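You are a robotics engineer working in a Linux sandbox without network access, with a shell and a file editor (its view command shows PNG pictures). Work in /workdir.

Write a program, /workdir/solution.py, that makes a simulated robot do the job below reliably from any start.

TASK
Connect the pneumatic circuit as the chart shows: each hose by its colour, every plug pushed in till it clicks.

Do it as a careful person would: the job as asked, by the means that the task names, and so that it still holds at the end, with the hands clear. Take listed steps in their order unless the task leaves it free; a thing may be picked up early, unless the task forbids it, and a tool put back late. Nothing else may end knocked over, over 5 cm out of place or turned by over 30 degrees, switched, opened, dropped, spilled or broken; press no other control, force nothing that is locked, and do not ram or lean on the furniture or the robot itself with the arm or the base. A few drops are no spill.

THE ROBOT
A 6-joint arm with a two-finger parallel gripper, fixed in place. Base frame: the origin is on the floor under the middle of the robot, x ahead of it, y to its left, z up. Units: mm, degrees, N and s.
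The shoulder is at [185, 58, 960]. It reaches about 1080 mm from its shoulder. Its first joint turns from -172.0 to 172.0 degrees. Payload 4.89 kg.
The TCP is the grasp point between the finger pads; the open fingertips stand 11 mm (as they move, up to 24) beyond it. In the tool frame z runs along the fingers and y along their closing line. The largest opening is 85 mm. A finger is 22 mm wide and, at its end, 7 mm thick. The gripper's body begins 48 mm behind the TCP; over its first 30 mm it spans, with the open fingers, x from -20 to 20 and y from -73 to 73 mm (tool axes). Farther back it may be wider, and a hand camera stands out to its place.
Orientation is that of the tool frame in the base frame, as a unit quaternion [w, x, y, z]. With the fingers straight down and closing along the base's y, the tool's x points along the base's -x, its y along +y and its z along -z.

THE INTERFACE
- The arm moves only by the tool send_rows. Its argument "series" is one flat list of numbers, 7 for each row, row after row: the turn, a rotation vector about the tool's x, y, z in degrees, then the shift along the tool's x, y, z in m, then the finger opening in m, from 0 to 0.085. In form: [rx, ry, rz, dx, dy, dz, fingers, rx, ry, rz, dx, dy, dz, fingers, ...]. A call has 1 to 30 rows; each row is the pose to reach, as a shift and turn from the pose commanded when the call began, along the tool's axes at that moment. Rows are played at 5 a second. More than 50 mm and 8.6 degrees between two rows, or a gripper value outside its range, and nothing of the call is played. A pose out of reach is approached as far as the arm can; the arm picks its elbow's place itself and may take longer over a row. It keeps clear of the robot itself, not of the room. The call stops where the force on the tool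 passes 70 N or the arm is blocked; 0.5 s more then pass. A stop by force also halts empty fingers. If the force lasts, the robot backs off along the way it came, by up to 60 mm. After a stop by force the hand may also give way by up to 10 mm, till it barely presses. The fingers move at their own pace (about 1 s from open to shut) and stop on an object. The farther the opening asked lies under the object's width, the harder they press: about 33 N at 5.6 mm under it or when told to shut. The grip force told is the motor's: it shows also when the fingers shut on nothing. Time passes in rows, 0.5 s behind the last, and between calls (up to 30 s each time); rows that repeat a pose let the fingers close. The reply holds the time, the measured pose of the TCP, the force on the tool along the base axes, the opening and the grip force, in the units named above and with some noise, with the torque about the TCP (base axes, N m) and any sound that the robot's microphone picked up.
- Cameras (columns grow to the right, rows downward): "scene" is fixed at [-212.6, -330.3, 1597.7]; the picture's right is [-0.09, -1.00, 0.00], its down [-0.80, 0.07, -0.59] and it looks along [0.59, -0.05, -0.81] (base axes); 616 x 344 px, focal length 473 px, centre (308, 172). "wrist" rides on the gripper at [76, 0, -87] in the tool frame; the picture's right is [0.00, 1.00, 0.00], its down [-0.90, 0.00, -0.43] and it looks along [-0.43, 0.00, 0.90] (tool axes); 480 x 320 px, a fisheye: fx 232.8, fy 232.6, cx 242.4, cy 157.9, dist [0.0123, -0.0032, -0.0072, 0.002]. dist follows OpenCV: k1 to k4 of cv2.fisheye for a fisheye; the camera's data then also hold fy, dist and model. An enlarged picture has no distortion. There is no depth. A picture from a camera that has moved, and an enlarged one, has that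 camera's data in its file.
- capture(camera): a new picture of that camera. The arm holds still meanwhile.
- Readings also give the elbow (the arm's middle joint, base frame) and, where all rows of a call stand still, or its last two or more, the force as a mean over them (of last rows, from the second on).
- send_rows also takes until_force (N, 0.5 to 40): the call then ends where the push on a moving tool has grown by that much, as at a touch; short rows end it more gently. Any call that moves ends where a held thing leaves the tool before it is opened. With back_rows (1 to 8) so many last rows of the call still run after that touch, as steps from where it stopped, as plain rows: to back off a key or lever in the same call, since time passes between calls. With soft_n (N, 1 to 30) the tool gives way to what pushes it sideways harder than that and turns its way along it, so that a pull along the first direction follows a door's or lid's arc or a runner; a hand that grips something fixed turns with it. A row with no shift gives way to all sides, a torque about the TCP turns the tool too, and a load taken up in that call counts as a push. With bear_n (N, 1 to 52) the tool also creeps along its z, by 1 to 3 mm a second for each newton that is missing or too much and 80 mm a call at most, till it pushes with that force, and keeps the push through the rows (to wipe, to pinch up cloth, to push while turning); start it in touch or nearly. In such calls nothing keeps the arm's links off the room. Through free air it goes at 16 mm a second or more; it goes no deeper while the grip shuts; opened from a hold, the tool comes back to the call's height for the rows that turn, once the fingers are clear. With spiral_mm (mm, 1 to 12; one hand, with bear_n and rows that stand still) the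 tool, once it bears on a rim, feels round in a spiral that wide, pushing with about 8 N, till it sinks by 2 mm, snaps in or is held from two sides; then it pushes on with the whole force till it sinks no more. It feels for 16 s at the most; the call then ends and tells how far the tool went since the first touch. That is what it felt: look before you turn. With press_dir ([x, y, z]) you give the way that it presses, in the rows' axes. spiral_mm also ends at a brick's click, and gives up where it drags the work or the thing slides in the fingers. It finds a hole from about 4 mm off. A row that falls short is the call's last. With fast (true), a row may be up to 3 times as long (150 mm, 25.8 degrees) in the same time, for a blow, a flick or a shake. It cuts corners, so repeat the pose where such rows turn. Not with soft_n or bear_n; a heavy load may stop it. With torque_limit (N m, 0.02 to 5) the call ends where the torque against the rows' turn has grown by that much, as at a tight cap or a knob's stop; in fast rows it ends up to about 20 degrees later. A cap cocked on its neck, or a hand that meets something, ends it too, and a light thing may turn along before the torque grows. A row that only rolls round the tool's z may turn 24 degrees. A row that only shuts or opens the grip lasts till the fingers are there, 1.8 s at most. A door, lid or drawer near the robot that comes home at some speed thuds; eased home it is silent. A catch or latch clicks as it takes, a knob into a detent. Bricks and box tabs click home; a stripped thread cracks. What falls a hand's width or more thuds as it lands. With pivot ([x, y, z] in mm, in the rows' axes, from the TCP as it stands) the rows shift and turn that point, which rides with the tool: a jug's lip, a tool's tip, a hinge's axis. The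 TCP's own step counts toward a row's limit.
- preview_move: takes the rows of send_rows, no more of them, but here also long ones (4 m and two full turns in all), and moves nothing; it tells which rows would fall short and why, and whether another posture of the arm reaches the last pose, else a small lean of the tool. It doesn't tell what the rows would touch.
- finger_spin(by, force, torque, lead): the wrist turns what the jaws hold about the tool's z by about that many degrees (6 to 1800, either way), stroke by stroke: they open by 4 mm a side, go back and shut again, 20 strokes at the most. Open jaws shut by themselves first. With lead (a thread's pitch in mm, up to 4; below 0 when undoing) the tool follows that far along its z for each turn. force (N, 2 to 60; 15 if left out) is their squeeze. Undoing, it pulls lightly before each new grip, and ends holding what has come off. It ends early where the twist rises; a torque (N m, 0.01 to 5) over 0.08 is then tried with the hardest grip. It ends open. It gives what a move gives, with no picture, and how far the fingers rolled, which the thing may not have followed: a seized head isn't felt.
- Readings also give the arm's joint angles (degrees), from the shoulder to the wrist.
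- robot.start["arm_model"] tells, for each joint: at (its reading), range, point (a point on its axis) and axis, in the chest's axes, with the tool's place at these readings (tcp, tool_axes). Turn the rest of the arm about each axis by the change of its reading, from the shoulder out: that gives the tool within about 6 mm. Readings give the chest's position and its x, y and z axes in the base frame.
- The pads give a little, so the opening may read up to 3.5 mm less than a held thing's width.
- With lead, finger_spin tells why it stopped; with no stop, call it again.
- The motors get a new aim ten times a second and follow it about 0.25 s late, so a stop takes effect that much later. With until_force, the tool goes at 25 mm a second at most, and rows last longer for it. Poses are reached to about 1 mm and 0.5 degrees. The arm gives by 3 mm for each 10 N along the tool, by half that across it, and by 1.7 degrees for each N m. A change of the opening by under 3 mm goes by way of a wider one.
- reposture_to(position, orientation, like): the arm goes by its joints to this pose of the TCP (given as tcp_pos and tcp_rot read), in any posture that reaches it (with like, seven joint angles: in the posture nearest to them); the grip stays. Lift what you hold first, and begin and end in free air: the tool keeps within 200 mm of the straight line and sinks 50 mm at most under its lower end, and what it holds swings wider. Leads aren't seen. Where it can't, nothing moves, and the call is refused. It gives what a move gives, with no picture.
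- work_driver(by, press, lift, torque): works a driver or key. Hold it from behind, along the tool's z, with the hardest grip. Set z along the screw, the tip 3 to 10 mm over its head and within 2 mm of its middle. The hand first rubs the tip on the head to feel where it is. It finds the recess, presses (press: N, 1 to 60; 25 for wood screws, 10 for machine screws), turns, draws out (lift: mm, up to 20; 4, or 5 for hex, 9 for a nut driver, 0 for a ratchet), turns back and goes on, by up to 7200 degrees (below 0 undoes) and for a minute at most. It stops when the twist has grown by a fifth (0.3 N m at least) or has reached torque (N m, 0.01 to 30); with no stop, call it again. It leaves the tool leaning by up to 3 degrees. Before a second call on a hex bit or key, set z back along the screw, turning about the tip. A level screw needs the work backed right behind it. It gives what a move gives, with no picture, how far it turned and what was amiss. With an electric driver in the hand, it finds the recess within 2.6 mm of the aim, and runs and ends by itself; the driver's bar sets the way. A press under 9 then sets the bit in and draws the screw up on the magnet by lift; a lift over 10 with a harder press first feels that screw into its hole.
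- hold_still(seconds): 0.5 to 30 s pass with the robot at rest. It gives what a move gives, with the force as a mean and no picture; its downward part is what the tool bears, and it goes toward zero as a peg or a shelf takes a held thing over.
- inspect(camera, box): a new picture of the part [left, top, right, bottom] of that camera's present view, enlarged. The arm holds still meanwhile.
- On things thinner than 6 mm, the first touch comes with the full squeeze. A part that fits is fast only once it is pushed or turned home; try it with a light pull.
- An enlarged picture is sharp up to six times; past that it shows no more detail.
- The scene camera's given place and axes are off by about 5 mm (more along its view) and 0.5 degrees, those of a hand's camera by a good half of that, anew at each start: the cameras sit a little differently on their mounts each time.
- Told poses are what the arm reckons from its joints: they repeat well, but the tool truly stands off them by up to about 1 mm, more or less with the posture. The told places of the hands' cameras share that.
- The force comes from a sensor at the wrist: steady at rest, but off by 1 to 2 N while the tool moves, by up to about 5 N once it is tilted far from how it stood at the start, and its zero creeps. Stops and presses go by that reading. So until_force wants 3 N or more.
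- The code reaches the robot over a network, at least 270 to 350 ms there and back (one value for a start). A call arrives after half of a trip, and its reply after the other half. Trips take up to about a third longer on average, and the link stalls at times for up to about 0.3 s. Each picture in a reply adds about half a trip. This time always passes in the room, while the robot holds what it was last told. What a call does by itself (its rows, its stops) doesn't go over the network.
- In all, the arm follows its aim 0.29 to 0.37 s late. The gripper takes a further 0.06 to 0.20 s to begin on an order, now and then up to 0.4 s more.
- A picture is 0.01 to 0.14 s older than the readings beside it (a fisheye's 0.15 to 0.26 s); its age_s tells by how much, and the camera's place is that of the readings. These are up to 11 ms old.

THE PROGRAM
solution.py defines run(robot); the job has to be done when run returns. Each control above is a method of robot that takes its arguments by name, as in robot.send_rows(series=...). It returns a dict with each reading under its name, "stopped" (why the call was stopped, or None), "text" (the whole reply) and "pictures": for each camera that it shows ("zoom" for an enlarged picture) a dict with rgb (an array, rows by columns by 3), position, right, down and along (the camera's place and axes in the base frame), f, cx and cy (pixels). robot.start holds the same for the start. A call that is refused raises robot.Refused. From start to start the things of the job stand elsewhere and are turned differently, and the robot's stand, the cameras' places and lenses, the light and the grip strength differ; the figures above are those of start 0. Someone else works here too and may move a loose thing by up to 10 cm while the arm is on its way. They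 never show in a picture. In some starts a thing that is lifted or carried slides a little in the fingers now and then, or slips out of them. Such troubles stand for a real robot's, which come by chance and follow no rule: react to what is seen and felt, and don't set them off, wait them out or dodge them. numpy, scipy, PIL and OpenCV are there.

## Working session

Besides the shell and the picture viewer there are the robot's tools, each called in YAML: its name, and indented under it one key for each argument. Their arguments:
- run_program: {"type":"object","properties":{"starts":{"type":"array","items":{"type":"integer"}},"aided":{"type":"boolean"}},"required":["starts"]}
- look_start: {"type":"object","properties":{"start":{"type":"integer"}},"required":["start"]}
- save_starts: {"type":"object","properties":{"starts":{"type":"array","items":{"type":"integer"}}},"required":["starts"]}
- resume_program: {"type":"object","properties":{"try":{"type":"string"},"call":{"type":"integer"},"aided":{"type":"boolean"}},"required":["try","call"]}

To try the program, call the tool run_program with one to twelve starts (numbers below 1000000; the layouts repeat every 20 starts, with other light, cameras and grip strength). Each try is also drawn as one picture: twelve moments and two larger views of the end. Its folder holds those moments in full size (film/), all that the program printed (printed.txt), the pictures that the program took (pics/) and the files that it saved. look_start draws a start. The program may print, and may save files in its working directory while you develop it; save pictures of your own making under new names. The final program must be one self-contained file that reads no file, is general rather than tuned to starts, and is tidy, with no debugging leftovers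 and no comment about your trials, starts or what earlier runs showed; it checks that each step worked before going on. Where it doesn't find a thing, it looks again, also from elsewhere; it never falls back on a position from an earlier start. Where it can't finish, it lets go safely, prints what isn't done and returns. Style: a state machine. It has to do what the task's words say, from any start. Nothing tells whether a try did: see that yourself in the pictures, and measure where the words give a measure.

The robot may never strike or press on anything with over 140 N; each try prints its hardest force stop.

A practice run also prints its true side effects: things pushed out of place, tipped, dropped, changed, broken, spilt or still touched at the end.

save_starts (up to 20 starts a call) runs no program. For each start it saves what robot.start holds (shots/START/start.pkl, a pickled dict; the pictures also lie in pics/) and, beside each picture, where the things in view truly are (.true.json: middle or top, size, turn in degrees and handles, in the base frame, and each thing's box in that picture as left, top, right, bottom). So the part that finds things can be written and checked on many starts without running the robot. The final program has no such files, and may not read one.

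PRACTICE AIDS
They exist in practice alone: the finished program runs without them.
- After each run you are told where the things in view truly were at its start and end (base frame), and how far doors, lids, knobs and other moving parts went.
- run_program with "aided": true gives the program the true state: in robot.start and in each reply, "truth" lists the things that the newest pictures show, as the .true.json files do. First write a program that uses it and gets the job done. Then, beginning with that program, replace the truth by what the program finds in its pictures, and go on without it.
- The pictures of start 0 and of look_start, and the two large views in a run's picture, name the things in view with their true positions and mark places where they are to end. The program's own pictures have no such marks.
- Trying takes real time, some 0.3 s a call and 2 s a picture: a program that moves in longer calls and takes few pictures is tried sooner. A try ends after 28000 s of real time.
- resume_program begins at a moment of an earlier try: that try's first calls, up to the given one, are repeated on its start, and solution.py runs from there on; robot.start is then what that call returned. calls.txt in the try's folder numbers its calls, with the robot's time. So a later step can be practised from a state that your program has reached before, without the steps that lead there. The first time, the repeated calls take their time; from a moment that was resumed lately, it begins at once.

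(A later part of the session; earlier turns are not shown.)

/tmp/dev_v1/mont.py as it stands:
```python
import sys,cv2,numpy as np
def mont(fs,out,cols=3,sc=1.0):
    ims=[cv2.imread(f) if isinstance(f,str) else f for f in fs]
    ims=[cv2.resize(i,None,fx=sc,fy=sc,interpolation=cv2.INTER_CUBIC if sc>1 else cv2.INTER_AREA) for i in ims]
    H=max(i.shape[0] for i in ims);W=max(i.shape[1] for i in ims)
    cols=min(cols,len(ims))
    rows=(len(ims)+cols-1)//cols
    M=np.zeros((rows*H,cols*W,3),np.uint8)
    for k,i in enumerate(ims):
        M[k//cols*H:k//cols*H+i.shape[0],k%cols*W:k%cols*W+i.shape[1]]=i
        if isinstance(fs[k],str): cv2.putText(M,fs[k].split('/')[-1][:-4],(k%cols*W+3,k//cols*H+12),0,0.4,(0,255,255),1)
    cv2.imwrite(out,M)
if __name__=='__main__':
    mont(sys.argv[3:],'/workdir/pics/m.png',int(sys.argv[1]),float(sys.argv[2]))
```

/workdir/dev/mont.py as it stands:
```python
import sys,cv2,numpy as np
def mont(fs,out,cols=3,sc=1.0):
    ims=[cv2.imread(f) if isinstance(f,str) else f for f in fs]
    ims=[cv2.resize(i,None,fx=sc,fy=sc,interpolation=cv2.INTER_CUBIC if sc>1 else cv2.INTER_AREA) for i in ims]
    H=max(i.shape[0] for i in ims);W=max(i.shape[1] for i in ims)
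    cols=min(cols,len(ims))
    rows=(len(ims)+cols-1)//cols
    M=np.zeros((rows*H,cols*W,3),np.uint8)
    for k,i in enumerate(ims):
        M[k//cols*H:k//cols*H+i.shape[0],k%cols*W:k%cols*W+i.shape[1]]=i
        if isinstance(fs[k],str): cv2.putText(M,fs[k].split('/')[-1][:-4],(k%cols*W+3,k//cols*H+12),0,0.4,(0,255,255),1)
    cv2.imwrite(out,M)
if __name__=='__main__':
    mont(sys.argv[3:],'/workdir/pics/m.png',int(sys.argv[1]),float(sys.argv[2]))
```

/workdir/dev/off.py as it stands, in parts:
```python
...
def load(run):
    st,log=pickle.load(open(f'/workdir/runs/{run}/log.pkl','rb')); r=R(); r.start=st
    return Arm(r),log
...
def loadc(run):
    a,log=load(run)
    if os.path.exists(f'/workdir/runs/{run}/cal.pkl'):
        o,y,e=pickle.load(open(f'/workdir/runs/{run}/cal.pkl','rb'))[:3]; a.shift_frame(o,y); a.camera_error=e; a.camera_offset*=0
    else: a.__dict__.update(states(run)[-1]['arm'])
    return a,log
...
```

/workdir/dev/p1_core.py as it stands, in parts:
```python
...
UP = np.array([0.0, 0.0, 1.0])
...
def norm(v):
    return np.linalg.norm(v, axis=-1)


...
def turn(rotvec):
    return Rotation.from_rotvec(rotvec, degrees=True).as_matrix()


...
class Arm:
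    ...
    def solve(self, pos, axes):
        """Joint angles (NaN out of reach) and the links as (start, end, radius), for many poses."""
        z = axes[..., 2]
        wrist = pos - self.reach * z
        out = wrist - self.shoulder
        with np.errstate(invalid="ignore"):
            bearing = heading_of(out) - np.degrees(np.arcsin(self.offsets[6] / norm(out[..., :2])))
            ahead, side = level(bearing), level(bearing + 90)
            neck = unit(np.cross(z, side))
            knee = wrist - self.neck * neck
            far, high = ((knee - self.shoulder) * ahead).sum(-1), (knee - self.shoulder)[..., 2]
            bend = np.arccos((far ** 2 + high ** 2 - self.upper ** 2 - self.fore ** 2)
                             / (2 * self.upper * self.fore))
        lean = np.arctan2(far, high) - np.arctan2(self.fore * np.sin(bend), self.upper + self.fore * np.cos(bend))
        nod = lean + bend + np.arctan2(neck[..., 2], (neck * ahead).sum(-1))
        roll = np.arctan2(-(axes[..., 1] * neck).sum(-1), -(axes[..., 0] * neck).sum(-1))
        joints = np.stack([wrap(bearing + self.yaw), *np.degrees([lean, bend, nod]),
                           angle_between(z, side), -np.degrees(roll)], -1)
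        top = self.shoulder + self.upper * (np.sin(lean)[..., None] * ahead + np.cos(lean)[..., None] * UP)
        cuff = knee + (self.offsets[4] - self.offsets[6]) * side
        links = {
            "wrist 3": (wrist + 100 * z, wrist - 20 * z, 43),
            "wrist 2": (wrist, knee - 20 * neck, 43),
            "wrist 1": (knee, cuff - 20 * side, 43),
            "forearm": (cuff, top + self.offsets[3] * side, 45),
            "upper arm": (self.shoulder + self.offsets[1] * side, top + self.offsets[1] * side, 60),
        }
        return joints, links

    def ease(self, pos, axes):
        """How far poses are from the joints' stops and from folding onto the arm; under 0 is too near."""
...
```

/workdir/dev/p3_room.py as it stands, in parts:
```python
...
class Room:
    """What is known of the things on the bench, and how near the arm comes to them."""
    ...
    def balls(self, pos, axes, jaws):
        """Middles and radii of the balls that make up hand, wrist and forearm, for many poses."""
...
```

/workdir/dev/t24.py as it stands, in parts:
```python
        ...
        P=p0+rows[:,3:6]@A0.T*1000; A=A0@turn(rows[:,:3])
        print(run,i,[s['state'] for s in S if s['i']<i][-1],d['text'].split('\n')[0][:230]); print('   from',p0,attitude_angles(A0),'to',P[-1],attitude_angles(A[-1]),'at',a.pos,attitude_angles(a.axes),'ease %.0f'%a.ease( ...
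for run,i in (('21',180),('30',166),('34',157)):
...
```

```bash
cd /workdir/dev && cat p2_sight.py; cat off.py resume.py rep.py show.py ed.py
```

```text
def read_chart(view):
    """The chart's pose, and the two ports that it gives each colour (None where that is unclear)."""
    scale = view.scale(CHART_PLACE)
    dots = [blobs(cv2.erode((view.likeness(colour, scale) > 0.5).astype(np.uint8), disc(8 * scale)),
                  2, 150 * scale ** 2)[0][:12] for colour in COLOURS]
    pose, count = match_pattern(view, np.vstack(dots), CHART_DOTS, [0.0], 12.0)
    if count < 5 or abs(pose[3]) > 60:
        return None, None
    patches = view.project(placed(CHART_DOTS, pose))[:, None] + 3 * scale * level(np.arange(0, 360, 45.0))[:, :2]
    votes = np.array([sample(view.likeness(colour, scale), patches).mean(1) for colour in COLOURS])
    circuit = {colour: [port for port, vote in zip(PORTS, votes.T) if vote.argmax() == k and vote[k] > 0.4]
               for k, colour in enumerate(COLOURS)}
    return pose, circuit if all(len(ports) == 2 for ports in circuit.values()) else None


# ---------------------------------------------------------------- hoses and plugs

@dataclass(eq=False)
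class Plug:
    """A plug by the middle of its body and the direction of its tip."""
    centre: np.ndarray
    axis: np.ndarray
    colour: str = ""
    score: float = 0.0

    @staticmethod
    def seated_in(port):
        return Plug(PORTS[port] + PLUG_FACE * UP, -UP)

    def carried(self, pos, axes):
        """Where a plug that is given in the tool frame lies with the tool at this pose."""
        return Plug(pos + axes @ self.centre, axes @ self.axis)

    def held_by(self, pos, axes):
        """The inverse of carried."""
        return Plug((self.centre - pos) @ axes, self.axis @ axes, self.colour, self.score)

    def at(self, along):
        return self.centre + np.multiply.outer(along, self.axis)

    def distance(self, points):
        along = np.clip((points - self.centre) @ self.axis, -15, 11)
        return norm(points - self.at(along)) - PLUG_RADIUS


def plug_probes():
    """Places (along, across) in a plug's outline, weighted by whether its colour belongs there."""
    groups = [(1.0, (-10, -5, 0, 5, 9), (-5, 0, 5)), (0.3, (-23, -26, -29), (0,)),
              (-0.7, (-10, -5, 0, 5, 9), (-9.5, 9.5)), (-0.3, (16,), (-5.5, 5.5)),
              (-0.3, (-19,), (-6.5, 6.5)), (-0.3, (19, 23, 26, 29), (0,))]
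    return np.array([(a, b, weight / len(along) / len(across)) for weight, along, across in groups
                     for a in along for b in across]).T


def plug_scores(views, maps, centres, axes):
    """How well plugs at these places would fit the pictures; about 1 is a good fit."""
    along, across, weights = plug_probes()
    scores = []
    for view, likeness in zip(views, maps):
        side = unit(np.cross(axes, centres - view.pos))
        points = centres[..., None, :] + along[:, None] * axes[..., None, :] + across[:, None] * side[..., None, :]
        scores.append(sample(likeness, view.project(points)) @ weights)
    return np.mean(scores, 0)


def plug_outline(axis, side, onward):
    """Points on a plug's outline, from its middle, and the outward directions there."""
    rim = np.cross(axis, side)
    rim *= np.sign(rim @ onward)
    points, outward = [], []
    for out in (side, -side):
        for along, radius in [*((along, 6.85) for along in range(-9, 10, 3)), (-17.3, 4.5), (-23, 1.9)]:
            points.append(along * axis + radius * out)
            outward.append(out)
        points.append(-12.5 * axis + 5.7 * out)
        outward.append(unit(out - 0.8 * onward))
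        for across in (3.8, 4.6, 5.4):
            points.append(PLUG_FACE * axis + across * out + np.sqrt(6.6 ** 2 - across ** 2) * rim)
            outward.append(onward)
    return np.array(points), np.array(outward)


def outline_shift(view, likeness, centre, axis, span):
    """The shift and the new side direction that lay a plug's outline on the edges within a span of it.

    Edges are those of the likeness or, without one, the sharp edges of the picture itself.
    """
    sight = unit(centre - view.pos)
    side = unit(np.cross(axis, sight))
    onward = np.cross(sight, side)
    points, outward = plug_outline(axis, side, onward)
    steps = np.linspace(-span, span, 25)
    lines = view.project(centre + points + steps[:, None, None] * outward)
    if likeness is None:
        change = norm(np.gradient(np.sqrt(view.colours(lines)), axis=0))
    else:
        change = np.maximum(0, -np.gradient(sample(likeness, lines), axis=0))
    offsets = steps @ change ** 4 / ((change ** 4).sum(0) + 1e-12)
    trust = weights = ramp(change.sum(0), 0.05, 0.3) * view.contains(lines[12])
    effect = np.column_stack([outward @ side, outward @ onward, (outward * np.cross(sight, points)).sum(1)])
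    for _ in range(5):
        x = np.linalg.solve(effect.T * weights @ effect + 0.02 * np.eye(3), effect.T * weights @ offsets)
        weights = trust / (1 + ((effect @ x - offsets) / (0.25 * span)) ** 2)
    return x[0] * side + x[1] * onward, unit(side + x[2] * onward)


def refine_plug(views, maps, centre, axis):
    """The middle and axis of a plug that agree with its outline in all the views."""
    for span, guides in ((3.0, maps), (3.0, maps), (2.2, [None] * len(maps)), (1.4, [None] * len(maps))):
        shifts, sides = np.swapaxes([outline_shift(*seen, centre, axis, span) for seen in zip(views, guides)], 0, 1)
        sights = unit([centre - view.pos for view in views])
        centre = centre + np.linalg.solve((len(views) + 0.002) * np.eye(3) - sights.T @ sights, shifts.sum(0))
        axis = unit(np.linalg.solve(sides.T @ sides + 0.01 * np.eye(3), axis))
    return centre, axis


def fit_plug(views, maps, colour, centre, axis):
    """The plug near a guess, with a score for how well it fits."""
    plug = Plug(*refine_plug(views, maps, centre, axis), colour)
    plug.score = plug_scores(views, maps, plug.centre, plug.axis) + 0.4 * (ferrule_shine(views, plug) - 1)
    doubt = np.clip(1.3 - plug.score, 0.0, 0.7)
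    resting = ground_height(plug.centre) + PLUG_RADIUS
    if abs(plug.axis[2]) < 0.15 + 0.5 * doubt and abs(plug.centre[2] - resting) < 2.5 + 6 * doubt:
        sight = plug.centre - np.mean([view.pos for view in views], 0)
        plug.centre += sight * (resting - plug.centre[2]) / sight[2]
        plug.axis = level(heading_of(plug.axis - sight * plug.axis[2] / sight[2]))
    return plug


def ferrule_shine(views, plug):
    """0 to 1: how clearly the metal ferrule stands out behind the plug's body."""
    shine = []
    for view in views:
        across = np.outer([-3, -1.5, 0, 1.5, 3], unit(np.cross(plug.axis, plug.centre - view.pos)))
        ferrule, body = view.colours(view.project(plug.at([-17.3, -11])[:, None] + across)).min(-1).mean(-1)
        shine.append(ramp(ferrule / (body + 0.02), 1.2, 1.9))
    return np.mean(shine)


def hose_points(views, maps, scale):
    """Points on the middle lines of what all views show in one colour, and the radius there."""
    radii = [cv2.distanceTransform((m > 0.5).astype(np.uint8), cv2.DIST_L2, 5) / scale for m in maps]
    ridges = [0.7 * cv2.GaussianBlur(m, (0, 0), scale) + 0.3 * cv2.GaussianBlur(m, (0, 0), 4 * scale) for m in maps]
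    crest = (radii[0] > 0.9) & (radii[0] < 11) & (radii[0] + 0.75 / scale > cv2.dilate(radii[0], disc(3)))
    pixels = np.argwhere(crest)[:, ::-1]
    pixels = pixels[np.unique(pixels // (2 * scale), axis=0, return_index=True)[1]]
    points = views[0].on_level(pixels, np.arange(-9, 0.5 * views[0].pos[2], 1.5)[:, None])
    seen = [view.project(points) for view in views]
    match = np.min([sample(ridge, at) * view.contains(at) for view, ridge, at in zip(views, ridges, seen)][1:], 0)
    rays = views[0].rays(pixels)
    above = free_run(views[0].pos, rays) - norm(points - views[0].pos)
    worth = np.minimum(match, 1.1 * sample(ridges[0], pixels)) + 0.2 * match + 0.25 * (above < 16) - 2 * (above < -6)
    best = worth.argmax(0), np.arange(len(pixels))
    radius = np.median([sample(r, at[best]) for r, at in zip(radii, seen)], 0)
    good = match[best] > 0.4
    return points[best][good], radius[good]


def is_fixture(points, colour):
    """Which of the points of a colour belong to the bench and not to a hose."""
    x, y, z = points.T
    fixed = (x < WALL) | (x > TABLE_RIGHT - 3) | (y < TABLE_FRONT - 5) | (box_distance(points, *CLUTTER[1]) < 0)
    if colour == "blue":
        offsets = points[:, None] - PORT_PLACES
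        fixed |= ((norm(offsets[..., :2]) < 11) & (offsets[..., 2] < 5)).any(1)
    if colour == "red":
        fixed |= box_distance(points, *BOXES[3]) < 3
    if colour == "orange":
        fixed |= box_distance(points, *BOXES[1]) < 2
    if colour == "black":
        fixed |= np.min([box_distance(points, *box) for box in BOXES], 0) < 4
    return fixed


def is_lookalike(view, points, colour):
    """Which of the points the view shows in front of a ring, a slot or a dark edge of their own colour."""
    rays = unit(points - view.pos)
    behind = view.pos + rays * free_run(view.pos, rays)[:, None]
    if colour == "blue":
        return (norm(behind[:, None] - PORT_PLACES) < RING_RADIUS + 1).any(1)
    if colour == "black":
        slot, edge = np.abs(behind[:, 1] % SLOT_PITCH - SLOT_PITCH / 2) < 5, behind[:, 2] < 19
        return (box_distance(behind, *BOXES[0]) < 3) & (slot | edge) | (behind[:, 2] > 24) & (behind[:, 0] > 259)
    return np.zeros(len(points), bool)


def find_hose(views, colour, target):
    """Points along the hose of a colour, and its plugs, as far as all the views show them."""
    scale = views[0].scale(target)
    maps = [view.likeness(colour, scale) for view in views]
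    points, radius = hose_points(views, maps, scale)
    loose = ~is_fixture(points, colour) & (~is_lookalike(views[0], points, colour) | (radius > 5.5))
    points, radius = points[loose], radius[loose]
    seeds = points[radius > 4.2][np.argsort(-radius[radius > 4.2])]
    directions = np.array([-UP] + [unit(level(heading) + np.tan(np.radians(rise)) * UP)
                                   for heading in np.arange(0, 360, 12.0) for rise in (-65, -40, -20, 0, 25)])
    plugs = []
    for _ in range(10):
        if len(seeds) == 0:
            break
        centres = seeds[0] + np.arange(-8, 9, 4.0)[:, None, None] * directions
        scores = plug_scores(views, maps, centres, directions)
        shift, k = np.unravel_index(scores.argmax(), scores.shape)
        keep = norm(seeds - seeds[0]) > 8
        if scores.max() > 0.45:
            plug = fit_plug(views, maps, colour, centres[shift, k], directions[k])
            if plug.score > 0.55 and not is_fixture(plug.centre[None], colour)[0]:
                plugs.append(plug)
                keep &= plug.distance(seeds) > 2
        seeds = seeds[keep]
    crowded = cKDTree(points).query_ball_point(points, 8.0, return_length=True) >= 4
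    return points[crowded], distinct(plugs)


def distinct(plugs):
    """The plugs without those that overlap a better fit, the best first."""
    kept = []
    for plug in sorted(plugs, key=lambda plug: -plug.score):
        if all(norm((other.centre - plug.centre) * [1, 1, 0.3]) > 12 for other in kept):
            kept.append(plug)
    return kept


def looks_empty(views, port):
    """Whether the views show the port's blue ring around an open hole."""
    circles = PORTS[port] + np.array([6.2, 2.5])[:, None, None] * level(np.arange(0, 360, 20.0))
    ring, hole = np.median([(sample(view.tint("blue"), view.project(circles)) > 0.3).mean(1) for view in views], 0)
    return ring > 0.9 and hole < 0.2


def ring_offset(view, port, heading):
    """How far a port's ring lies from its place, toward the heading and to the left of it; None if it is hidden."""
    tries = np.array(list(itertools.product(np.arange(-6, 6.1, 0.5), np.arange(-4, 4.1, 0.2))))
    middles = PORTS[port] + tries @ level(heading + np.array([0.0, 90.0]))
    circles = np.multiply.outer(RING_RADIUS + np.array([-1.2, -0.6, -0.2, 0.2, 0.6, 1.2]), level(np.arange(0, 360, 10.0)))
    blue = sample(ramp(view.tint("blue"), 0.15, 0.45), view.project(middles[:, None, None] + circles)).mean(-1)
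    contrast = blue[:, :3].mean(1) - blue[:, 3:].mean(1)
    return tries[contrast.argmax()] if contrast.max() > 0.45 else None


def edge_maps(view, blur):
    """0 to 1: how sharply the picture changes from column to column, and from row to row."""
    image = cv2.GaussianBlur(np.sqrt(view.balanced()), (0, 0), 0.8)
    changes = [norm(np.gradient(image, axis=axis)) for axis in (1, 0)]
    return [cv2.GaussianBlur(change / (change + 0.03), (0, 0), blur) for change in changes]


def fit_held(view, guess, side):
    """The plug between the fingers, which close along the side; about 0.7 is a good score."""
    flanks = [(along, sign * radius, 0) for sign in (-1, 1) for along, radius in PLUG_FLANKS]
    rims = [(along, radius * np.sin(angle), radius * np.cos(angle))
            for along, radius, count in PLUG_RIMS for angle in np.linspace(-0.9, 0.9, count)]
    along, across, near = np.array(flanks + rims).T[..., None]
    sight = unit(guess.centre - view.pos)
    shifts = np.array([np.cross(sight, side), side, sight])
    best = np.zeros(4)
    for blur, steps, counts in ((2.0, (0.4, 0.5, 2, 6), (28, 3, 5, 7)), (0.7, (0.15, 0.15, 0.5, 2), (5, 3, 8, 5))):
        tries = best + steps * np.array(list(itertools.product(*(range(-n, n + 1) for n in counts))))
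        centres, axes = guess.centre + tries[:, :3] @ shifts, turn(tries[:, 3:] * side) @ guess.axis
        fronts = np.cross(side, axes)
        pixels = view.project(centres[:, None] + along * axes[:, None] + across * side + near * fronts[:, None])
        columns, rows = edge_maps(view, blur)
        scores = np.hstack([sample(columns, pixels[:, :len(flanks)]), sample(rows, pixels[:, len(flanks):])]).mean(1)
        k = (scores - np.abs(tries) @ [0.002, 0, 0.003, 0.001]).argmax()
        best = tries[k]
    return Plug(centres[k], axes[k], score=scores[k])
import pickle,time,glob,sys,os
for f in sorted(glob.glob('/workdir/dev/p[0-9]_*.py'))+['/workdir/dev/hooks.py']: exec(compile(open(f).read(),f,'exec'))
from mont import mont
def log(*a): pass
class R: pass
def load(run):
    st,log=pickle.load(open(f'/workdir/runs/{run}/log.pkl','rb')); r=R(); r.start=st
    return Arm(r),log
def pics(log): return [(n,kw,list(d['pictures'].values())[0],d) for n,kw,d in log if d.get('pictures')]
def bgr(v): return v.rgb[:,:,::-1].copy()
def states(run): return pickle.load(open(f'/workdir/runs/{run}/states.pkl','rb'))
def loadc(run):
    a,log=load(run)
    if os.path.exists(f'/workdir/runs/{run}/cal.pkl'):
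        o,y,e=pickle.load(open(f'/workdir/runs/{run}/cal.pkl','rb'))[:3]; a.shift_frame(o,y); a.camera_error=e; a.camera_offset*=0
    else: a.__dict__.update(states(run)[-1]['arm'])
    return a,log
def jobat(a,s):
    j=Job(a.robot); _restore(j,s); return j
def tob(a,p): return turn(-a.yaw*UP)@(np.array(p)-a.origin)
def tplugs(a,d): return [(t['name'].split()[0],tob(a,t['centre']),t['tilt'],wrap(t.get('yaw',0)+270-a.yaw)) for t in d.get('truth',[]) or [] if t['name'].endswith('plug')]
CB=dict(red=(255,0,255),blue=(255,255,0),orange=(0,255,0),black=(0,255,255))
def draw(im,v,c,pts,plugs):
    for p,z in zip(v.project(pts),pts[:,2]-ground_height(pts)): cv2.circle(im,tuple(p.round().clip(-9,999).astype(int)),0 if z<12 else 1,CB[c],-1)
    for pl in plugs:
        a,b=v.project(pl.at(np.array([-21,21.]))).round().clip(-99,999).astype(int); cv2.arrowedLine(im,tuple(a),tuple(b),(255,255,255),1,tipLength=.25); cv2.putText(im,'%.2f'%pl.score,tuple(b),0,.4,(0,0,255))
def drawroom(v,room):
    im=bgr(v)
    for c in COLOURS: draw(im,v,c,room.hoses[c],[q for q in room.plugs if q.colour==c])
    return im
def vw(a,e): return a.view(list(e[2]['pictures'].values())[0],e[1]['camera'])
def at(a,lg,i):
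    a.note([d for n,kw,d in lg[:i+1] if 'tcp_pos' in d][-1])
def label(im,t): cv2.putText(im,t,(4,22),0,.75,(0,255,255),2); return im
import sys,pickle,base64,os,numpy as np
run,i=sys.argv[1],int(sys.argv[2])
S=pickle.load(open(f'../runs/{run}/states.pkl','rb')); st,lg=pickle.load(open(f'../runs/{run}/log.pkl','rb'))
s=[s for s in S if s['i']<=i][-1]; s=[t for t in S if t['i']==s['i']][0]
if len(sys.argv)>3: s['state']=sys.argv[3]
for p in st['pictures'].values(): p['rgb']=np.empty((*p['rgb'].shape[:2],0))
reply=[d for n,kw,d in lg[:s['i']] if 'tcp_pos' in d][-1]; reply.pop('pictures',None)
os.system('sh build.sh'); open('../solution.py','a').write('_RESUME=%r\n'%base64.b64encode(pickle.dumps((s,st,reply))))
print('resume',run,'call',s['i'],s['state'])
exec(open('off.py').read())
import re
for run in sorted(glob.glob('../runs/%s_*'%sys.argv[1]),key=lambda r:int(r.split('start')[1])):
    L=open(run+'/log.txt').read().split('\n'); run=os.path.basename(run)
    a,lg=loadc(run); S=states(run); at(a,lg,len(lg))
    grip=[float(l.split()[3]) for l in L if ' closed' in l]; pr=[l for l in L if 'probe' in l]
    print(run,'t',round(a.reply['time']),'seated',len(S[-1]['room']['seated']),'grip %.0f'%np.median(grip),'picks',len(grip),'probes',len(pr),'fmax %.0f'%max(norm(np.array(d['wrist_force'])) for n,k,d in lg if 'wrist_force' in d),'legF %.1f'%max(norm(np.array(re.findall(r'\[(.*?)\]',l)[1].split(),float)) for l in L if ' leg' in l))
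    for l in [l for l in L if '!!' in l or 'Error' in l][:int(sys.argv[2]) if len(sys.argv)>2 else 12]: print('     ',re.sub(r'\[array.*','',l.replace('!! ',''))[:110])
exec(open('off.py').read())
# usage: show.py cols scale run:i[,i..][+] ...   (+ draws the room of the next state)
ims=[]
for arg in sys.argv[3:]:
    run,I=arg.split(':'); run=run if '_' in run else os.path.basename(sorted(glob.glob(f'../runs/*_start{run}'))[-1]); a,lg=loadc(run); S=states(run)
    for t in I.split(','):
        i=max(k for k in range(min(int(t.rstrip('+')),len(lg))) if lg[k][0] in('inspect','capture')); v=vw(a,lg[i]); im=bgr(v)
        if t.endswith('+'): im=drawroom(v,jobat(a,[s for s in S if s['i']>i][0]).room)
        c=v.on_level(np.array([240.,240]),30); at(a,lg,i)
        print(run,i,[(t[0],t[1].round().tolist(),t[2],round(t[3])) for t in tplugs(a,lg[i][2]) if min(norm(t[1]-c),norm(t[1]-a.pos))<70 and norm(t[1]-PORT_PLACES-11*UP).min()>1.5])
        ims.append(label((255*(im/255)**.75).astype(np.uint8),run[9:]+':%d'%i))
mont(ims,'../pics/m.png',int(sys.argv[1]),float(sys.argv[2]))
def sub(f,*pairs):
    s=open(f).read()
    for a,b in zip(pairs[::2],pairs[1::2]):
        assert s.count(a)==1,(f,s.count(a),a); s=s.replace(a,b)
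    open(f,'w').write(s)
def between(f,a,b,new):
    s=open(f).read(); assert s.count(a)==1,(f,a); i=s.index(a); j=s.index(b,i+len(a)) if b else len(s)
    open(f,'w').write(s[:i]+new+s[j:])
```

```bash
cd /workdir/dev && cat > t30.py <<'E'
exec(open('off.py').read())
import re
aim,L=pickle.load(open('../runs/017_start31/prev.pkl','rb'))[:2]
a,lg=loadc('016_start31')
print(len(L)); print(L[0][2])
c=Counter(re.sub(r'[-\d.]+','#',l[2]['text'])[:260] for l in L)
for k,v in c.most_common(12): print(v,k)
print(a.shoulder,a.origin,a.yaw,a.limits,a.offsets,a.upper,a.fore,a.neck,a.reach)
E
python3 t30.py
```

```text
900
{'stopped': None, 'text': 'every row is in reach', 'every row is in reach': '', 'pictures': {}}
848 every row is in reach
45 would fall short: row # (row #: the arm would meet the robot's body; short by # mm and # degrees; no clear posture reaches the last pose from here; it does with the tool turned by [#, #, #] degrees about the base axes)
4 would fall short: row # (row #: the arm would meet the robot's body; short by # mm and # degrees; another posture of the arm reaches the last pose)
3 would fall short: row # (row #: the arm would meet the robot's body; short by # mm and # degrees; no clear posture reaches the last pose from here)
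[  51.8 -479.   219.9] [ 435.6 -301.4  740. ] -134.90604478094227 [[-170.  170.]
 [ -95.  112.]
 [   2.  164.]
 [ -66.  273.]
 [-170.  170.]
 [-175.  175.]] [  0.  138.  138.    7.    7.  134.  134.1] 424.9761065755187 391.9814907389724 99.93858000000002 242.04006
```

```bash
cd /workdir/dev && cat > t30.py <<'E'
exec(open('off.py').read())
import re
aim,L=pickle.load(open('../runs/017_start31/prev.pkl','rb'))[:2]
a,lg=loadc('016_start31')
pos=np.array([l[0] for l in L]); ax=np.array([l[1] for l in L]); bad=np.array(['short' in l[2]['text'] for l in L])
J,links=a.solve(pos,ax)
def base(p): return p@turn(a.yaw*UP).T+a.origin
print('aim',a.solve(*aim)[0])
for k in np.flatnonzero(bad):
    print(J[k].round(),pos[k].round(),'ease %.0f'%a.ease(pos[k],ax[k]),re.findall(r'short by [\d.]+ mm and [\d.]+',L[k][2]['text']),'top',base(links['upper arm'][1][k]).round(),'cuff',base(links['wrist 1'][1][k]).round())
import matplotlib; matplotlib.use('Agg'); import matplotlib.pyplot as plt
f,x=plt.subplots(2,3,figsize=(15,9))
for q,(i,j) in zip(x.ravel(),[(0,1),(0,2),(1,2),(2,3),(3,4),(4,5)]):
    q.plot(J[~bad,i],J[~bad,j],'g.',ms=2); q.plot(J[bad,i],J[bad,j],'r.'); q.set_xlabel(i); q.set_ylabel(j)
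f.savefig('../pics/m.png',dpi=70)
E
python3 t30.py
```

```text
aim [-63.   10.7  88.9  99.6  90.  -18.1]
[-114.  -24.  145.  147.   33.  -60.] [221. -54. 327.] ease 16 ['short by 8.0 mm and 2.0'] top [ 256.  102. 1348.] cuff [ -18. -142. 1144.]
[-123.   36.   88.   87.   46. -136.] [531. -71. 150.] ease 36 ['short by 151.0 mm and 21.0'] top [  40. -282. 1306.] cuff [-265. -474. 1090.]
[-119.   18.  124.  147.   43.  -83.] [434. -45. 160.] ease 37 ['short by 38.0 mm and 5.0'] top [ 118. -181. 1364.] cuff [-131. -320. 1056.]
[-25.  14. 101. 125. 157.  79.] [-55.  91. 396.] ease 10 ['short by 24.0 mm and 13.0'] top [ 210.   82. 1373.] cuff [ 467. -208. 1211.]
[-79.  39. 163. 240.  26. -49.] [-89. -62. 166.] ease -7 ['short by 41.0 mm and 11.0'] top [ 244. -237. 1291.] cuff [  69. -121.  927.]
[-66.  50. 137. 252.  60. -13.] [ -1.  88. 103.] ease 18 ['short by 7.0 mm and 2.0'] top [ 318. -244. 1231.] cuff [ 160. -258.  842.]
[-112.   16.  116.  161.   87.   -6.] [ 558. -109.  195.] ease 45 ['short by 9.0 mm and 1.0'] top [ 142. -163. 1368.] cuff [-107. -372. 1101.]
[-115.   23.  150.  220.   70.  -17.] [ 400. -120.  144.] ease 11 ['short by 59.0 mm and 9.0'] top [ 117. -205. 1352.] cuff [ -42. -191.  964.]
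[-127.    6.  114.  116.   32.  -95.] [476. -80. 310.] ease 40 ['short by 112.0 mm and 16.0'] top [ 143. -119. 1383.] cuff [-183. -298. 1187.]
[-116.    4.  123.  111.   54. -117.] [325. -96. 189.] ease 38 ['short by 10.0 mm and 2.0'] top [ 170.  -88. 1384.] cuff [-103. -302. 1146.]
[-124.   52.  129.  228.   39.  -36.] [495. -69.  58.] ease 32 ['short by 140.0 mm and 18.0'] top [ -15. -354. 1222.] cuff [-137. -265.  830.]
[-116.    9.   83.   65.   34. -122.] [403.  -3. 457.] ease 50 ['short by 16.0 mm and 3.0'] top [ 154. -122. 1379.] cuff [-153. -409. 1362.]
[-104.    4.   68.   85.   94.   20.] [469. -97. 547.] ease 53 ['short by 32.0 mm and 6.0'] top [ 186.  -65. 1384.] cuff [ -52. -390. 1502.]
[-116.    6.  137.  205.   58.  -16.] [449. -67. 322.] ease 24 ['short by 75.0 mm and 14.0'] top [ 164. -100. 1383.] cuff [ -76. -245. 1070.]
[-119.   -4.  104.   97.   55.  -94.] [404. -93. 376.] ease 48 ['short by 33.0 mm and 4.0'] top [ 196.  -38. 1384.] cuff [-122. -306. 1319.]
[-132.    7.  114.  139.   26.  -70.] [546. -98. 367.] ease 35 ['short by 179.0 mm and 24.0'] top [ 127. -132. 1382.] cuff [-207. -281. 1177.]
[-122.    9.  106.  140.   45.  -56.] [559. -53. 357.] ease 45 ['short by 80.0 mm and 8.0'] top [ 139. -133. 1379.] cuff [-177. -352. 1211.]
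[-72.  25. 134. 172. 149.  75.] [ 322. -118.  140.] ease 18 ['short by 14.0 mm and 5.0'] top [ 245. -129. 1345.] cuff [ 144. -309.  980.]
[-119.   39.  124.  214.   46.  -29.] [531. -32. 142.] ease 37 ['short by 107.0 mm and 14.0'] top [  49. -302. 1289.] cuff [-139. -328.  914.]
[-91.  53. 139. 249.  90.   0.] [333. -23.  48.] ease 21 ['short by 12.0 mm and 2.0'] top [ 191. -340. 1218.] cuff [  42. -260.  834.]
[-110.   23.  108.  150.   88.   -5.] [573. -85. 157.] ease 53 ['short by 29.0 mm and 3.0'] top [ 131. -206. 1350.] cuff [-114. -431. 1093.]
[-126.    8.  142.  129.   32. -115.] [298. -97. 145.] ease 19 ['short by 101.0 mm and 19.0'] top [ 135. -131. 1380.] cuff [-101. -199. 1040.]
[-115.   40.   81.   87.   39. -130.] [516.  32. 165.] ease 42 ['short by 47.0 mm and 7.0'] top [  70. -305. 1286.] cuff [-210. -547. 1087.]
[-118.    8.   83.  101.   76.  -52.] [ 557. -122.  424.] ease 49 ['short by 38.0 mm and 2.0'] top [ 156. -114. 1381.] cuff [-159. -391. 1377.]
[-127.   36.  124.  163.   39.  -85.] [499. -93.  53.] ease 37 ['short by 141.0 mm and 14.0'] top [  20. -281. 1305.] cuff [-183. -299.  938.]
[-119.   39.  104.  154.   51.  -74.] [579. -28.  65.] ease 48 ['short by 127.0 mm and 9.0'] top [  51. -302. 1289.] cuff [-193. -433.  973.]
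[-114.   24.  119.   82.   53. -162.] [ 226. -116.  113.] ease 10 ['short by 35.0 mm and 10.0'] top [ 113. -215. 1348.] cuff [-122. -368. 1035.]
[-110.   16.  155.  207.   72.  -23.] [ 327. -122.  119.] ease 6 ['short by 13.0 mm and 2.0'] top [ 149. -157. 1369.] cuff [ -15. -165.  982.]
[-67.  15. 161. 230.  83.  -6.] [ 41. -59. 175.] ease -5 ['short by 10.0 mm and 2.0'] top [ 230.  -46. 1370.] cuff [ 101. -128.  979.]
[-109.  -10.  113.  154.   60.  -22.] [420. -18. 504.] ease 48 ['short by 10.0 mm and 2.0'] top [ 216.   28. 1378.] cuff [ -53. -285. 1295.]
[-113.   25.   64.   42.   32. -141.] [426.  42. 453.] ease 31 ['short by 44.0 mm and 10.0'] top [ 119. -217. 1346.] cuff [-171. -521. 1354.]
[-22.   0. 122. 144. 150.  65.] [-62. -14. 361.] ease 17 ['short by 9.0 mm and 4.0'] top [ 114.  127. 1385.] cuff [ 365. -138. 1177.]
[-110.    2.  132.  157.   75.  -32.] [ 402. -100.  194.] ease 29 ['short by 11.0 mm and 1.0'] top [ 184.  -61. 1385.] cuff [ -54. -273. 1111.]
[-116.   37.  128.  208.   58.  -29.] [505. -47. 102.] ease 33 ['short by 79.0 mm and 10.0'] top [  72. -288. 1301.] cuff [-108. -313.  922.]
[-130.   47.  136.  234.   36.  -33.] [ 486. -109.  108.] ease 25 ['short by 168.0 mm and 25.0'] top [ -32. -327. 1250.] cuff [-136. -215.  859.]
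[-115.   18.  118.  119.   45. -114.] [373. -41. 146.] ease 43 ['short by 24.0 mm and 4.0'] top [ 128. -180. 1363.] cuff [-125. -362. 1081.]
[-97.  35. 162. 228.  28. -56.] [ 51. -37. 148.] ease -7 ['short by 19.0 mm and 6.0'] top [ 169. -255. 1310.] cuff [  32. -126.  934.]
[-128.    9.  100.   63.   32. -140.] [428. -95. 355.] ease 32 ['short by 131.0 mm and 26.0'] top [ 128. -136. 1380.] cuff [-222. -334. 1257.]
[-110.   26.  118.  114.   71.   30.] [ 314. -118.   39.] ease 43 ['short by 5.0 mm and 1.0'] top [ 128. -220. 1342.] cuff [ -92. -390. 1027.]
[-122.   24.  125.  161.   40.  -74.] [477. -55. 141.] ease 36 ['short by 72.0 mm and 8.0'] top [  84. -221. 1347.] cuff [-151. -313. 1012.]
[-116.   29.  110.   88.   54. -155.] [312. -97.  96.] ease 17 ['short by 63.0 mm and 15.0'] top [  96. -243. 1333.] cuff [-152. -409. 1037.]
[-124.    6.  100.  137.   47.  -48.] [579. -71. 437.] ease 43 ['short by 99.0 mm and 10.0'] top [ 152. -110. 1383.] cuff [-183. -341. 1278.]
[-111.   26.  110.  149.   93.   11.] [ 561. -121.  106.] ease 51 ['short by 41.0 mm and 6.0'] top [ 121. -224. 1341.] cuff [-118. -423. 1058.]
[-121.   18.  103.  105.   62. -121.] [ 482. -115.  188.] ease 46 ['short by 68.0 mm and 7.0'] top [ 111. -185. 1364.] cuff [-190. -397. 1162.]
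[-113.   25.  117.  158.   73.  -45.] [518. -73. 105.] ease 44 ['short by 53.0 mm and 3.0'] top [ 116. -219. 1345.] cuff [-119. -383. 1039.]
[-124.    1.  108.  122.   40.  -74.] [494. -73. 384.] ease 43 ['short by 81.0 mm and 10.0'] top [ 170.  -84. 1385.] cuff [-164. -304. 1256.]
[-128.   47.  134.  234.   39.  -31.] [ 495. -103.  104.] ease 27 ['short by 159.0 mm and 23.0'] top [ -24. -330. 1249.] cuff [-137. -229.  857.]
[-123.   -4.  110.  132.   53.  -52.] [501. -94. 400.] ease 44 ['short by 93.0 mm and 10.0'] top [ 190.  -52. 1384.] cuff [-140. -287. 1272.]
[-81.  -0.  96. 133. 146.  48.] [431. -79. 557.] ease 21 ['short by 5.0 mm and 1.0'] top [ 196.   24. 1385.] cuff [ 105. -384. 1344.]
[-131.   19.  120.  148.   28.  -81.] [540. -98. 226.] ease 36 ['short by 151.0 mm and 19.0'] top [  71. -197. 1361.] cuff [-211. -291. 1064.]
[-124.   28.  131.  172.   42.  -73.] [458. -80.  93.] ease 30 ['short by 86.0 mm and 9.0'] top [  61. -245. 1334.] cuff [-142. -276.  967.]
[-109.   18.   95.  109.   77. -104.] [491. -60. 232.] ease 58 ['short by 6.0 mm and 1.0'] top [ 147. -168. 1365.] cuff [-116. -458. 1213.]Traceback (most recent call last):
  File "/workdir/dev/t30.py", line 11, in <module>
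    import matplotlib; matplotlib.use('Agg'); import matplotlib.pyplot as plt
    ^^^^^^^^^^^^^^^^^
ModuleNotFoundError: No module named 'matplotlib'
```

```bash
cd /workdir/dev && cat > t30.py <<'E'
exec(open('off.py').read())
import re
aim,L=pickle.load(open('../runs/017_start31/prev.pkl','rb'))[:2]
a,lg=loadc('016_start31'); room=Room(a)
print(a.robot.start['pictures']['scene']['position'],a.robot.start['chest position'],a.robot.start['arm_model']['point'][0])
for s in sorted(glob.glob('../shots/*/start.pkl'),key=lambda s:int(s.split('/')[2]))[:24]:
    d=pickle.load(open(s,'rb')); print(s.split('/')[2],np.array(d['pictures']['scene']['position']),d['chest position'],d['arm_model']['point'][0],np.array(d['tcp_pos']))
pos=np.array([l[0] for l in L]); ax=np.array([l[1] for l in L]); bad=np.array(['short' in l[2]['text'] for l in L])
J,links=a.solve(pos,ax)
def base(p): return p@turn(a.yaw*UP).T+a.origin
M,Rr=room.balls(pos,ax,25.); M=base(M)
best=[]
for mx in np.arange(-400,-100,5.):
  for my in np.arange(-500,-200,5.):
    g=(norm(M[...,:2]-[mx,my])-Rr).min(1)
    thr=g[~bad].min(); best.append(((g[bad]<thr).sum(),mx,my,thr))
print(sorted(best)[::-1][:12])
_,mx,my,thr=max(best); g=(norm(M[...,:2]-[mx,my])-Rr).min(1)
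for k in np.flatnonzero(bad&(g>=thr)):
    print(J[k].round(),base(pos[k]).round(),'ease %.0f g %.0f'%(a.ease(pos[k],ax[k]),g[k]),re.findall(r'short by [\d.]+ mm and [\d.]+',L[k][2]['text']),'cuff',base(links['wrist 1'][1][k]).round(),'wrist',base(links['wrist 2'][0][k]).round())
E
python3 t30.py
```

```text
[ 293.4 -192.1 1825.9] [-0.2, 0.1, 959.9] [60.0, 0.0, 0.0]
0 [-212.6 -330.3 1597.7] [0.1, -0.1, 960.0] [60.0, 0.0, 0.0] [ 418.1 -451.5 1086.7]
1 [-433.  -742.6 1752.4] [-0.2, -0.0, 960.0] [60.0, 0.0, 0.0] [ 589.7 -234.5 1035.8]
2 [ -65.1 -789.4 1569.3] [0.0, -0.1, 960.0] [60.0, 0.0, 0.0] [ 450.7 -420.5 1110.5]
3 [ 487.7   36.6 1777.9] [0.1, 0.1, 960.0] [60.0, 0.0, 0.0] [ 137.1 -543.7 1097.9]
4 [ -44.4 -824.2 1577.9] [0.1, -0.2, 960.2] [60.0, 0.0, 0.0] [ 141.5 -412.1 1081.8]
5 [-439.7 -677.7 1586.2] [0.0, -0.1, 960.0] [60.0, 0.0, 0.0] [ 582.3  -14.  1097.7]
6 [-234.9 -348.7 1613.3] [0.0, 0.1, 959.9] [60.0, 0.0, 0.0] [ 522.1 -204.  1100.1]
7 [-531.1 -441.1 1662.4] [-0.1, -0.0, 959.8] [60.0, 0.0, 0.0] [ 250.6 -449.2 1075.9]
8 [-203.1 -366.4 1415.3] [-0.0, 0.1, 959.9] [60.0, 0.0, 0.0] [ 497.8 -399.9 1037.5]
9 [ 272.6 -272.8 1803.1] [-0.1, 0.0, 960.0] [60.0, 0.0, 0.0] [ 122.  -466.8 1042.9]
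10 [ 158.8 -213.7 1769.6] [0.1, 0.2, 960.0] [60.0, 0.0, 0.0] [ 126.  -613.9 1049.4]
11 [ 249.9 -198.7 1823.5] [0.1, 0.0, 960.0] [60.0, 0.0, 0.0] [ 102.3 -501.6 1095.3]
12 [-123.3 -454.5 1537.6] [0.1, 0.0, 960.0] [60.0, 0.0, 0.0] [ 504.4 -290.3 1069.2]
13 [-136.1 -698.9 1628.6] [0.1, 0.0, 960.0] [60.0, 0.0, 0.0] [ 338.5 -321.1 1060.6]
14 [-312.4 -782.  1786.9] [0.0, 0.0, 960.0] [60.0, 0.0, 0.0] [ 387.9 -360.7 1110.8]
15 [ 418.6  -75.9 1805.5] [0.0, 0.1, 960.2] [60.0, 0.0, 0.0] [ 274.8 -332.3 1021.1]
16 [-1012.8  -469.1  1745.8] [0.1, 0.1, 959.8] [60.0, 0.0, 0.0] [ 423.1 -319.7 1044.7]
17 [-363.3 -752.5 1828.3] [0.0, 0.1, 959.8] [60.0, 0.0, 0.0] [ 381.2 -286.8 1081.8]
18 [-609.9 -695.2 1603.8] [-0.1, 0.2, 960.1] [60.0, 0.0, 0.0] [ 253.9 -549.1 1026.1]
19 [-298.9 -501.9 1357.5] [0.1, 0.1, 960.1] [60.0, 0.0, 0.0] [ 520.7 -345.5 1030.8]
[(np.int64(33), np.float64(-355.0), np.float64(-345.0), np.float64(213.53832505591828)), (np.int64(33), np.float64(-360.0), np.float64(-345.0), np.float64(218.5370521094368)), (np.int64(33), np.float64(-365.0), np.float64(-345.0), np.float64(223.535826915806)), (np.int64(33), np.float64(-370.0), np.float64(-345.0), np.float64(228.5200169996764)), (np.int64(33), np.float64(-375.0), np.float64(-340.0), np.float64(233.68434580311134)), (np.int64(33), np.float64(-375.0), np.float64(-345.0), np.float64(233.32716353028746)), (np.int64(33), np.float64(-380.0), np.float64(-340.0), np.float64(238.68057195357642)), (np.int64(33), np.float64(-380.0), np.float64(-345.0), np.float64(238.14103752011)), (np.int64(33), np.float64(-385.0), np.float64(-340.0), np.float64(243.6769296955934)), (np.int64(33), np.float64(-385.0), np.float64(-345.0), np.float64(242.96129921909636)), (np.int64(33), np.float64(-390.0), np.float64(-340.0), np.float64(248.6734122666831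)), (np.int64(33), np.float64(-390.0), np.float64(-345.0), np.float64(247.787630968484))]
[-114.  -24.  145.  147.   33.  -60.] [ 241. -419. 1067.] ease 16 g 350 ['short by 8.0 mm and 2.0'] cuff [ -18. -142. 1144.] wrist [  80. -285. 1187.]
[-25.  14. 101. 125. 157.  79.] [ 539. -326. 1136.] ease 10 g 550 ['short by 24.0 mm and 13.0'] cuff [ 467. -208. 1211.] wrist [ 619. -117. 1229.]
[-79.  39. 163. 240.  26. -49.] [ 454. -195.  906.] ease -7 g 433 ['short by 41.0 mm and 11.0'] cuff [  69. -121.  927.] wrist [ 228. -171.  989.]
[-66.  50. 137. 252.  60. -13.] [ 499. -363.  843.] ease 18 g 479 ['short by 7.0 mm and 2.0'] cuff [ 160. -258.  842.] wrist [ 312. -238.  932.]
[-115.   23.  150.  220.   70.  -17.] [  68. -500.  884.] ease 11 g 306 ['short by 59.0 mm and 9.0'] cuff [ -42. -191.  964.] wrist [  64. -313. 1038.]
[-104.    4.   68.   85.   94.   20.] [  36. -566. 1287.] ease 53 g 263 ['short by 32.0 mm and 6.0'] cuff [ -52. -390. 1502.] wrist [  66. -521. 1523.]
[-116.    6.  137.  205.   58.  -16.] [  71. -572. 1062.] ease 24 g 253 ['short by 75.0 mm and 14.0'] cuff [ -76. -245. 1070.] wrist [  34. -353. 1158.]
[-72.  25. 134. 172. 149.  75.] [ 125. -447.  880.] ease 18 g 457 ['short by 14.0 mm and 5.0'] cuff [ 144. -309.  980.] wrist [ 313. -357. 1002.]
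[-91.  53. 139. 249.  90.   0.] [ 184. -521.  788.] ease 21 g 363 ['short by 12.0 mm and 2.0'] cuff [  42. -260.  834.] wrist [ 188. -317.  918.]
[-126.    8.  142.  129.   32. -115.] [ 157. -444.  884.] ease 19 g 250 ['short by 101.0 mm and 19.0'] cuff [-101. -199. 1040.] wrist [ -37. -361. 1003.]
[-110.   16.  155.  207.   72.  -23.] [ 119. -447.  859.] ease 6 g 342 ['short by 13.0 mm and 2.0'] cuff [ -15. -165.  982.] wrist [  95. -291. 1042.]
[-67.  15. 161. 230.  83.  -6.] [ 365. -288.  915.] ease -5 g 462 ['short by 10.0 mm and 2.0'] cuff [ 101. -128.  979.] wrist [ 260. -125. 1059.]
[-109.  -10.  113.  154.   60.  -22.] [ 127. -586. 1244.] ease 48 g 265 ['short by 10.0 mm and 2.0'] cuff [ -53. -285. 1295.] wrist [  66. -391. 1374.]
[-22.   0. 122. 144. 150.  65.] [ 470. -248. 1101.] ease 17 g 502 ['short by 9.0 mm and 4.0'] cuff [ 365. -138. 1177.] wrist [ 506.  -37. 1215.]
[-110.    2.  132.  157.   75.  -32.] [  81. -516.  933.] ease 29 g 266 ['short by 11.0 mm and 1.0'] cuff [ -54. -273. 1111.] wrist [  52. -410. 1149.]
[-97.  35. 162. 228.  28. -56.] [ 373. -311.  888.] ease -7 g 363 ['short by 19.0 mm and 6.0'] cuff [  32. -126.  934.] wrist [ 169. -228.  986.]
[-110.   26.  118.  114.   71.   30.] [ 130. -441.  779.] ease 43 g 224 ['short by 5.0 mm and 1.0'] cuff [ -92. -390. 1027.] wrist [  17. -521.  978.]
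[-81.  -0.  96. 133. 146.  48.] [  75. -551. 1297.] ease 21 g 418 ['short by 5.0 mm and 1.0'] cuff [ 105. -384. 1344.] wrist [ 262. -440. 1405.]
[-109.   18.   95.  109.   77. -104.] [  46. -607.  972.] ease 58 g 222 ['short by 6.0 mm and 1.0'] cuff [-116. -458. 1213.] wrist [ -10. -601. 1207.]
```

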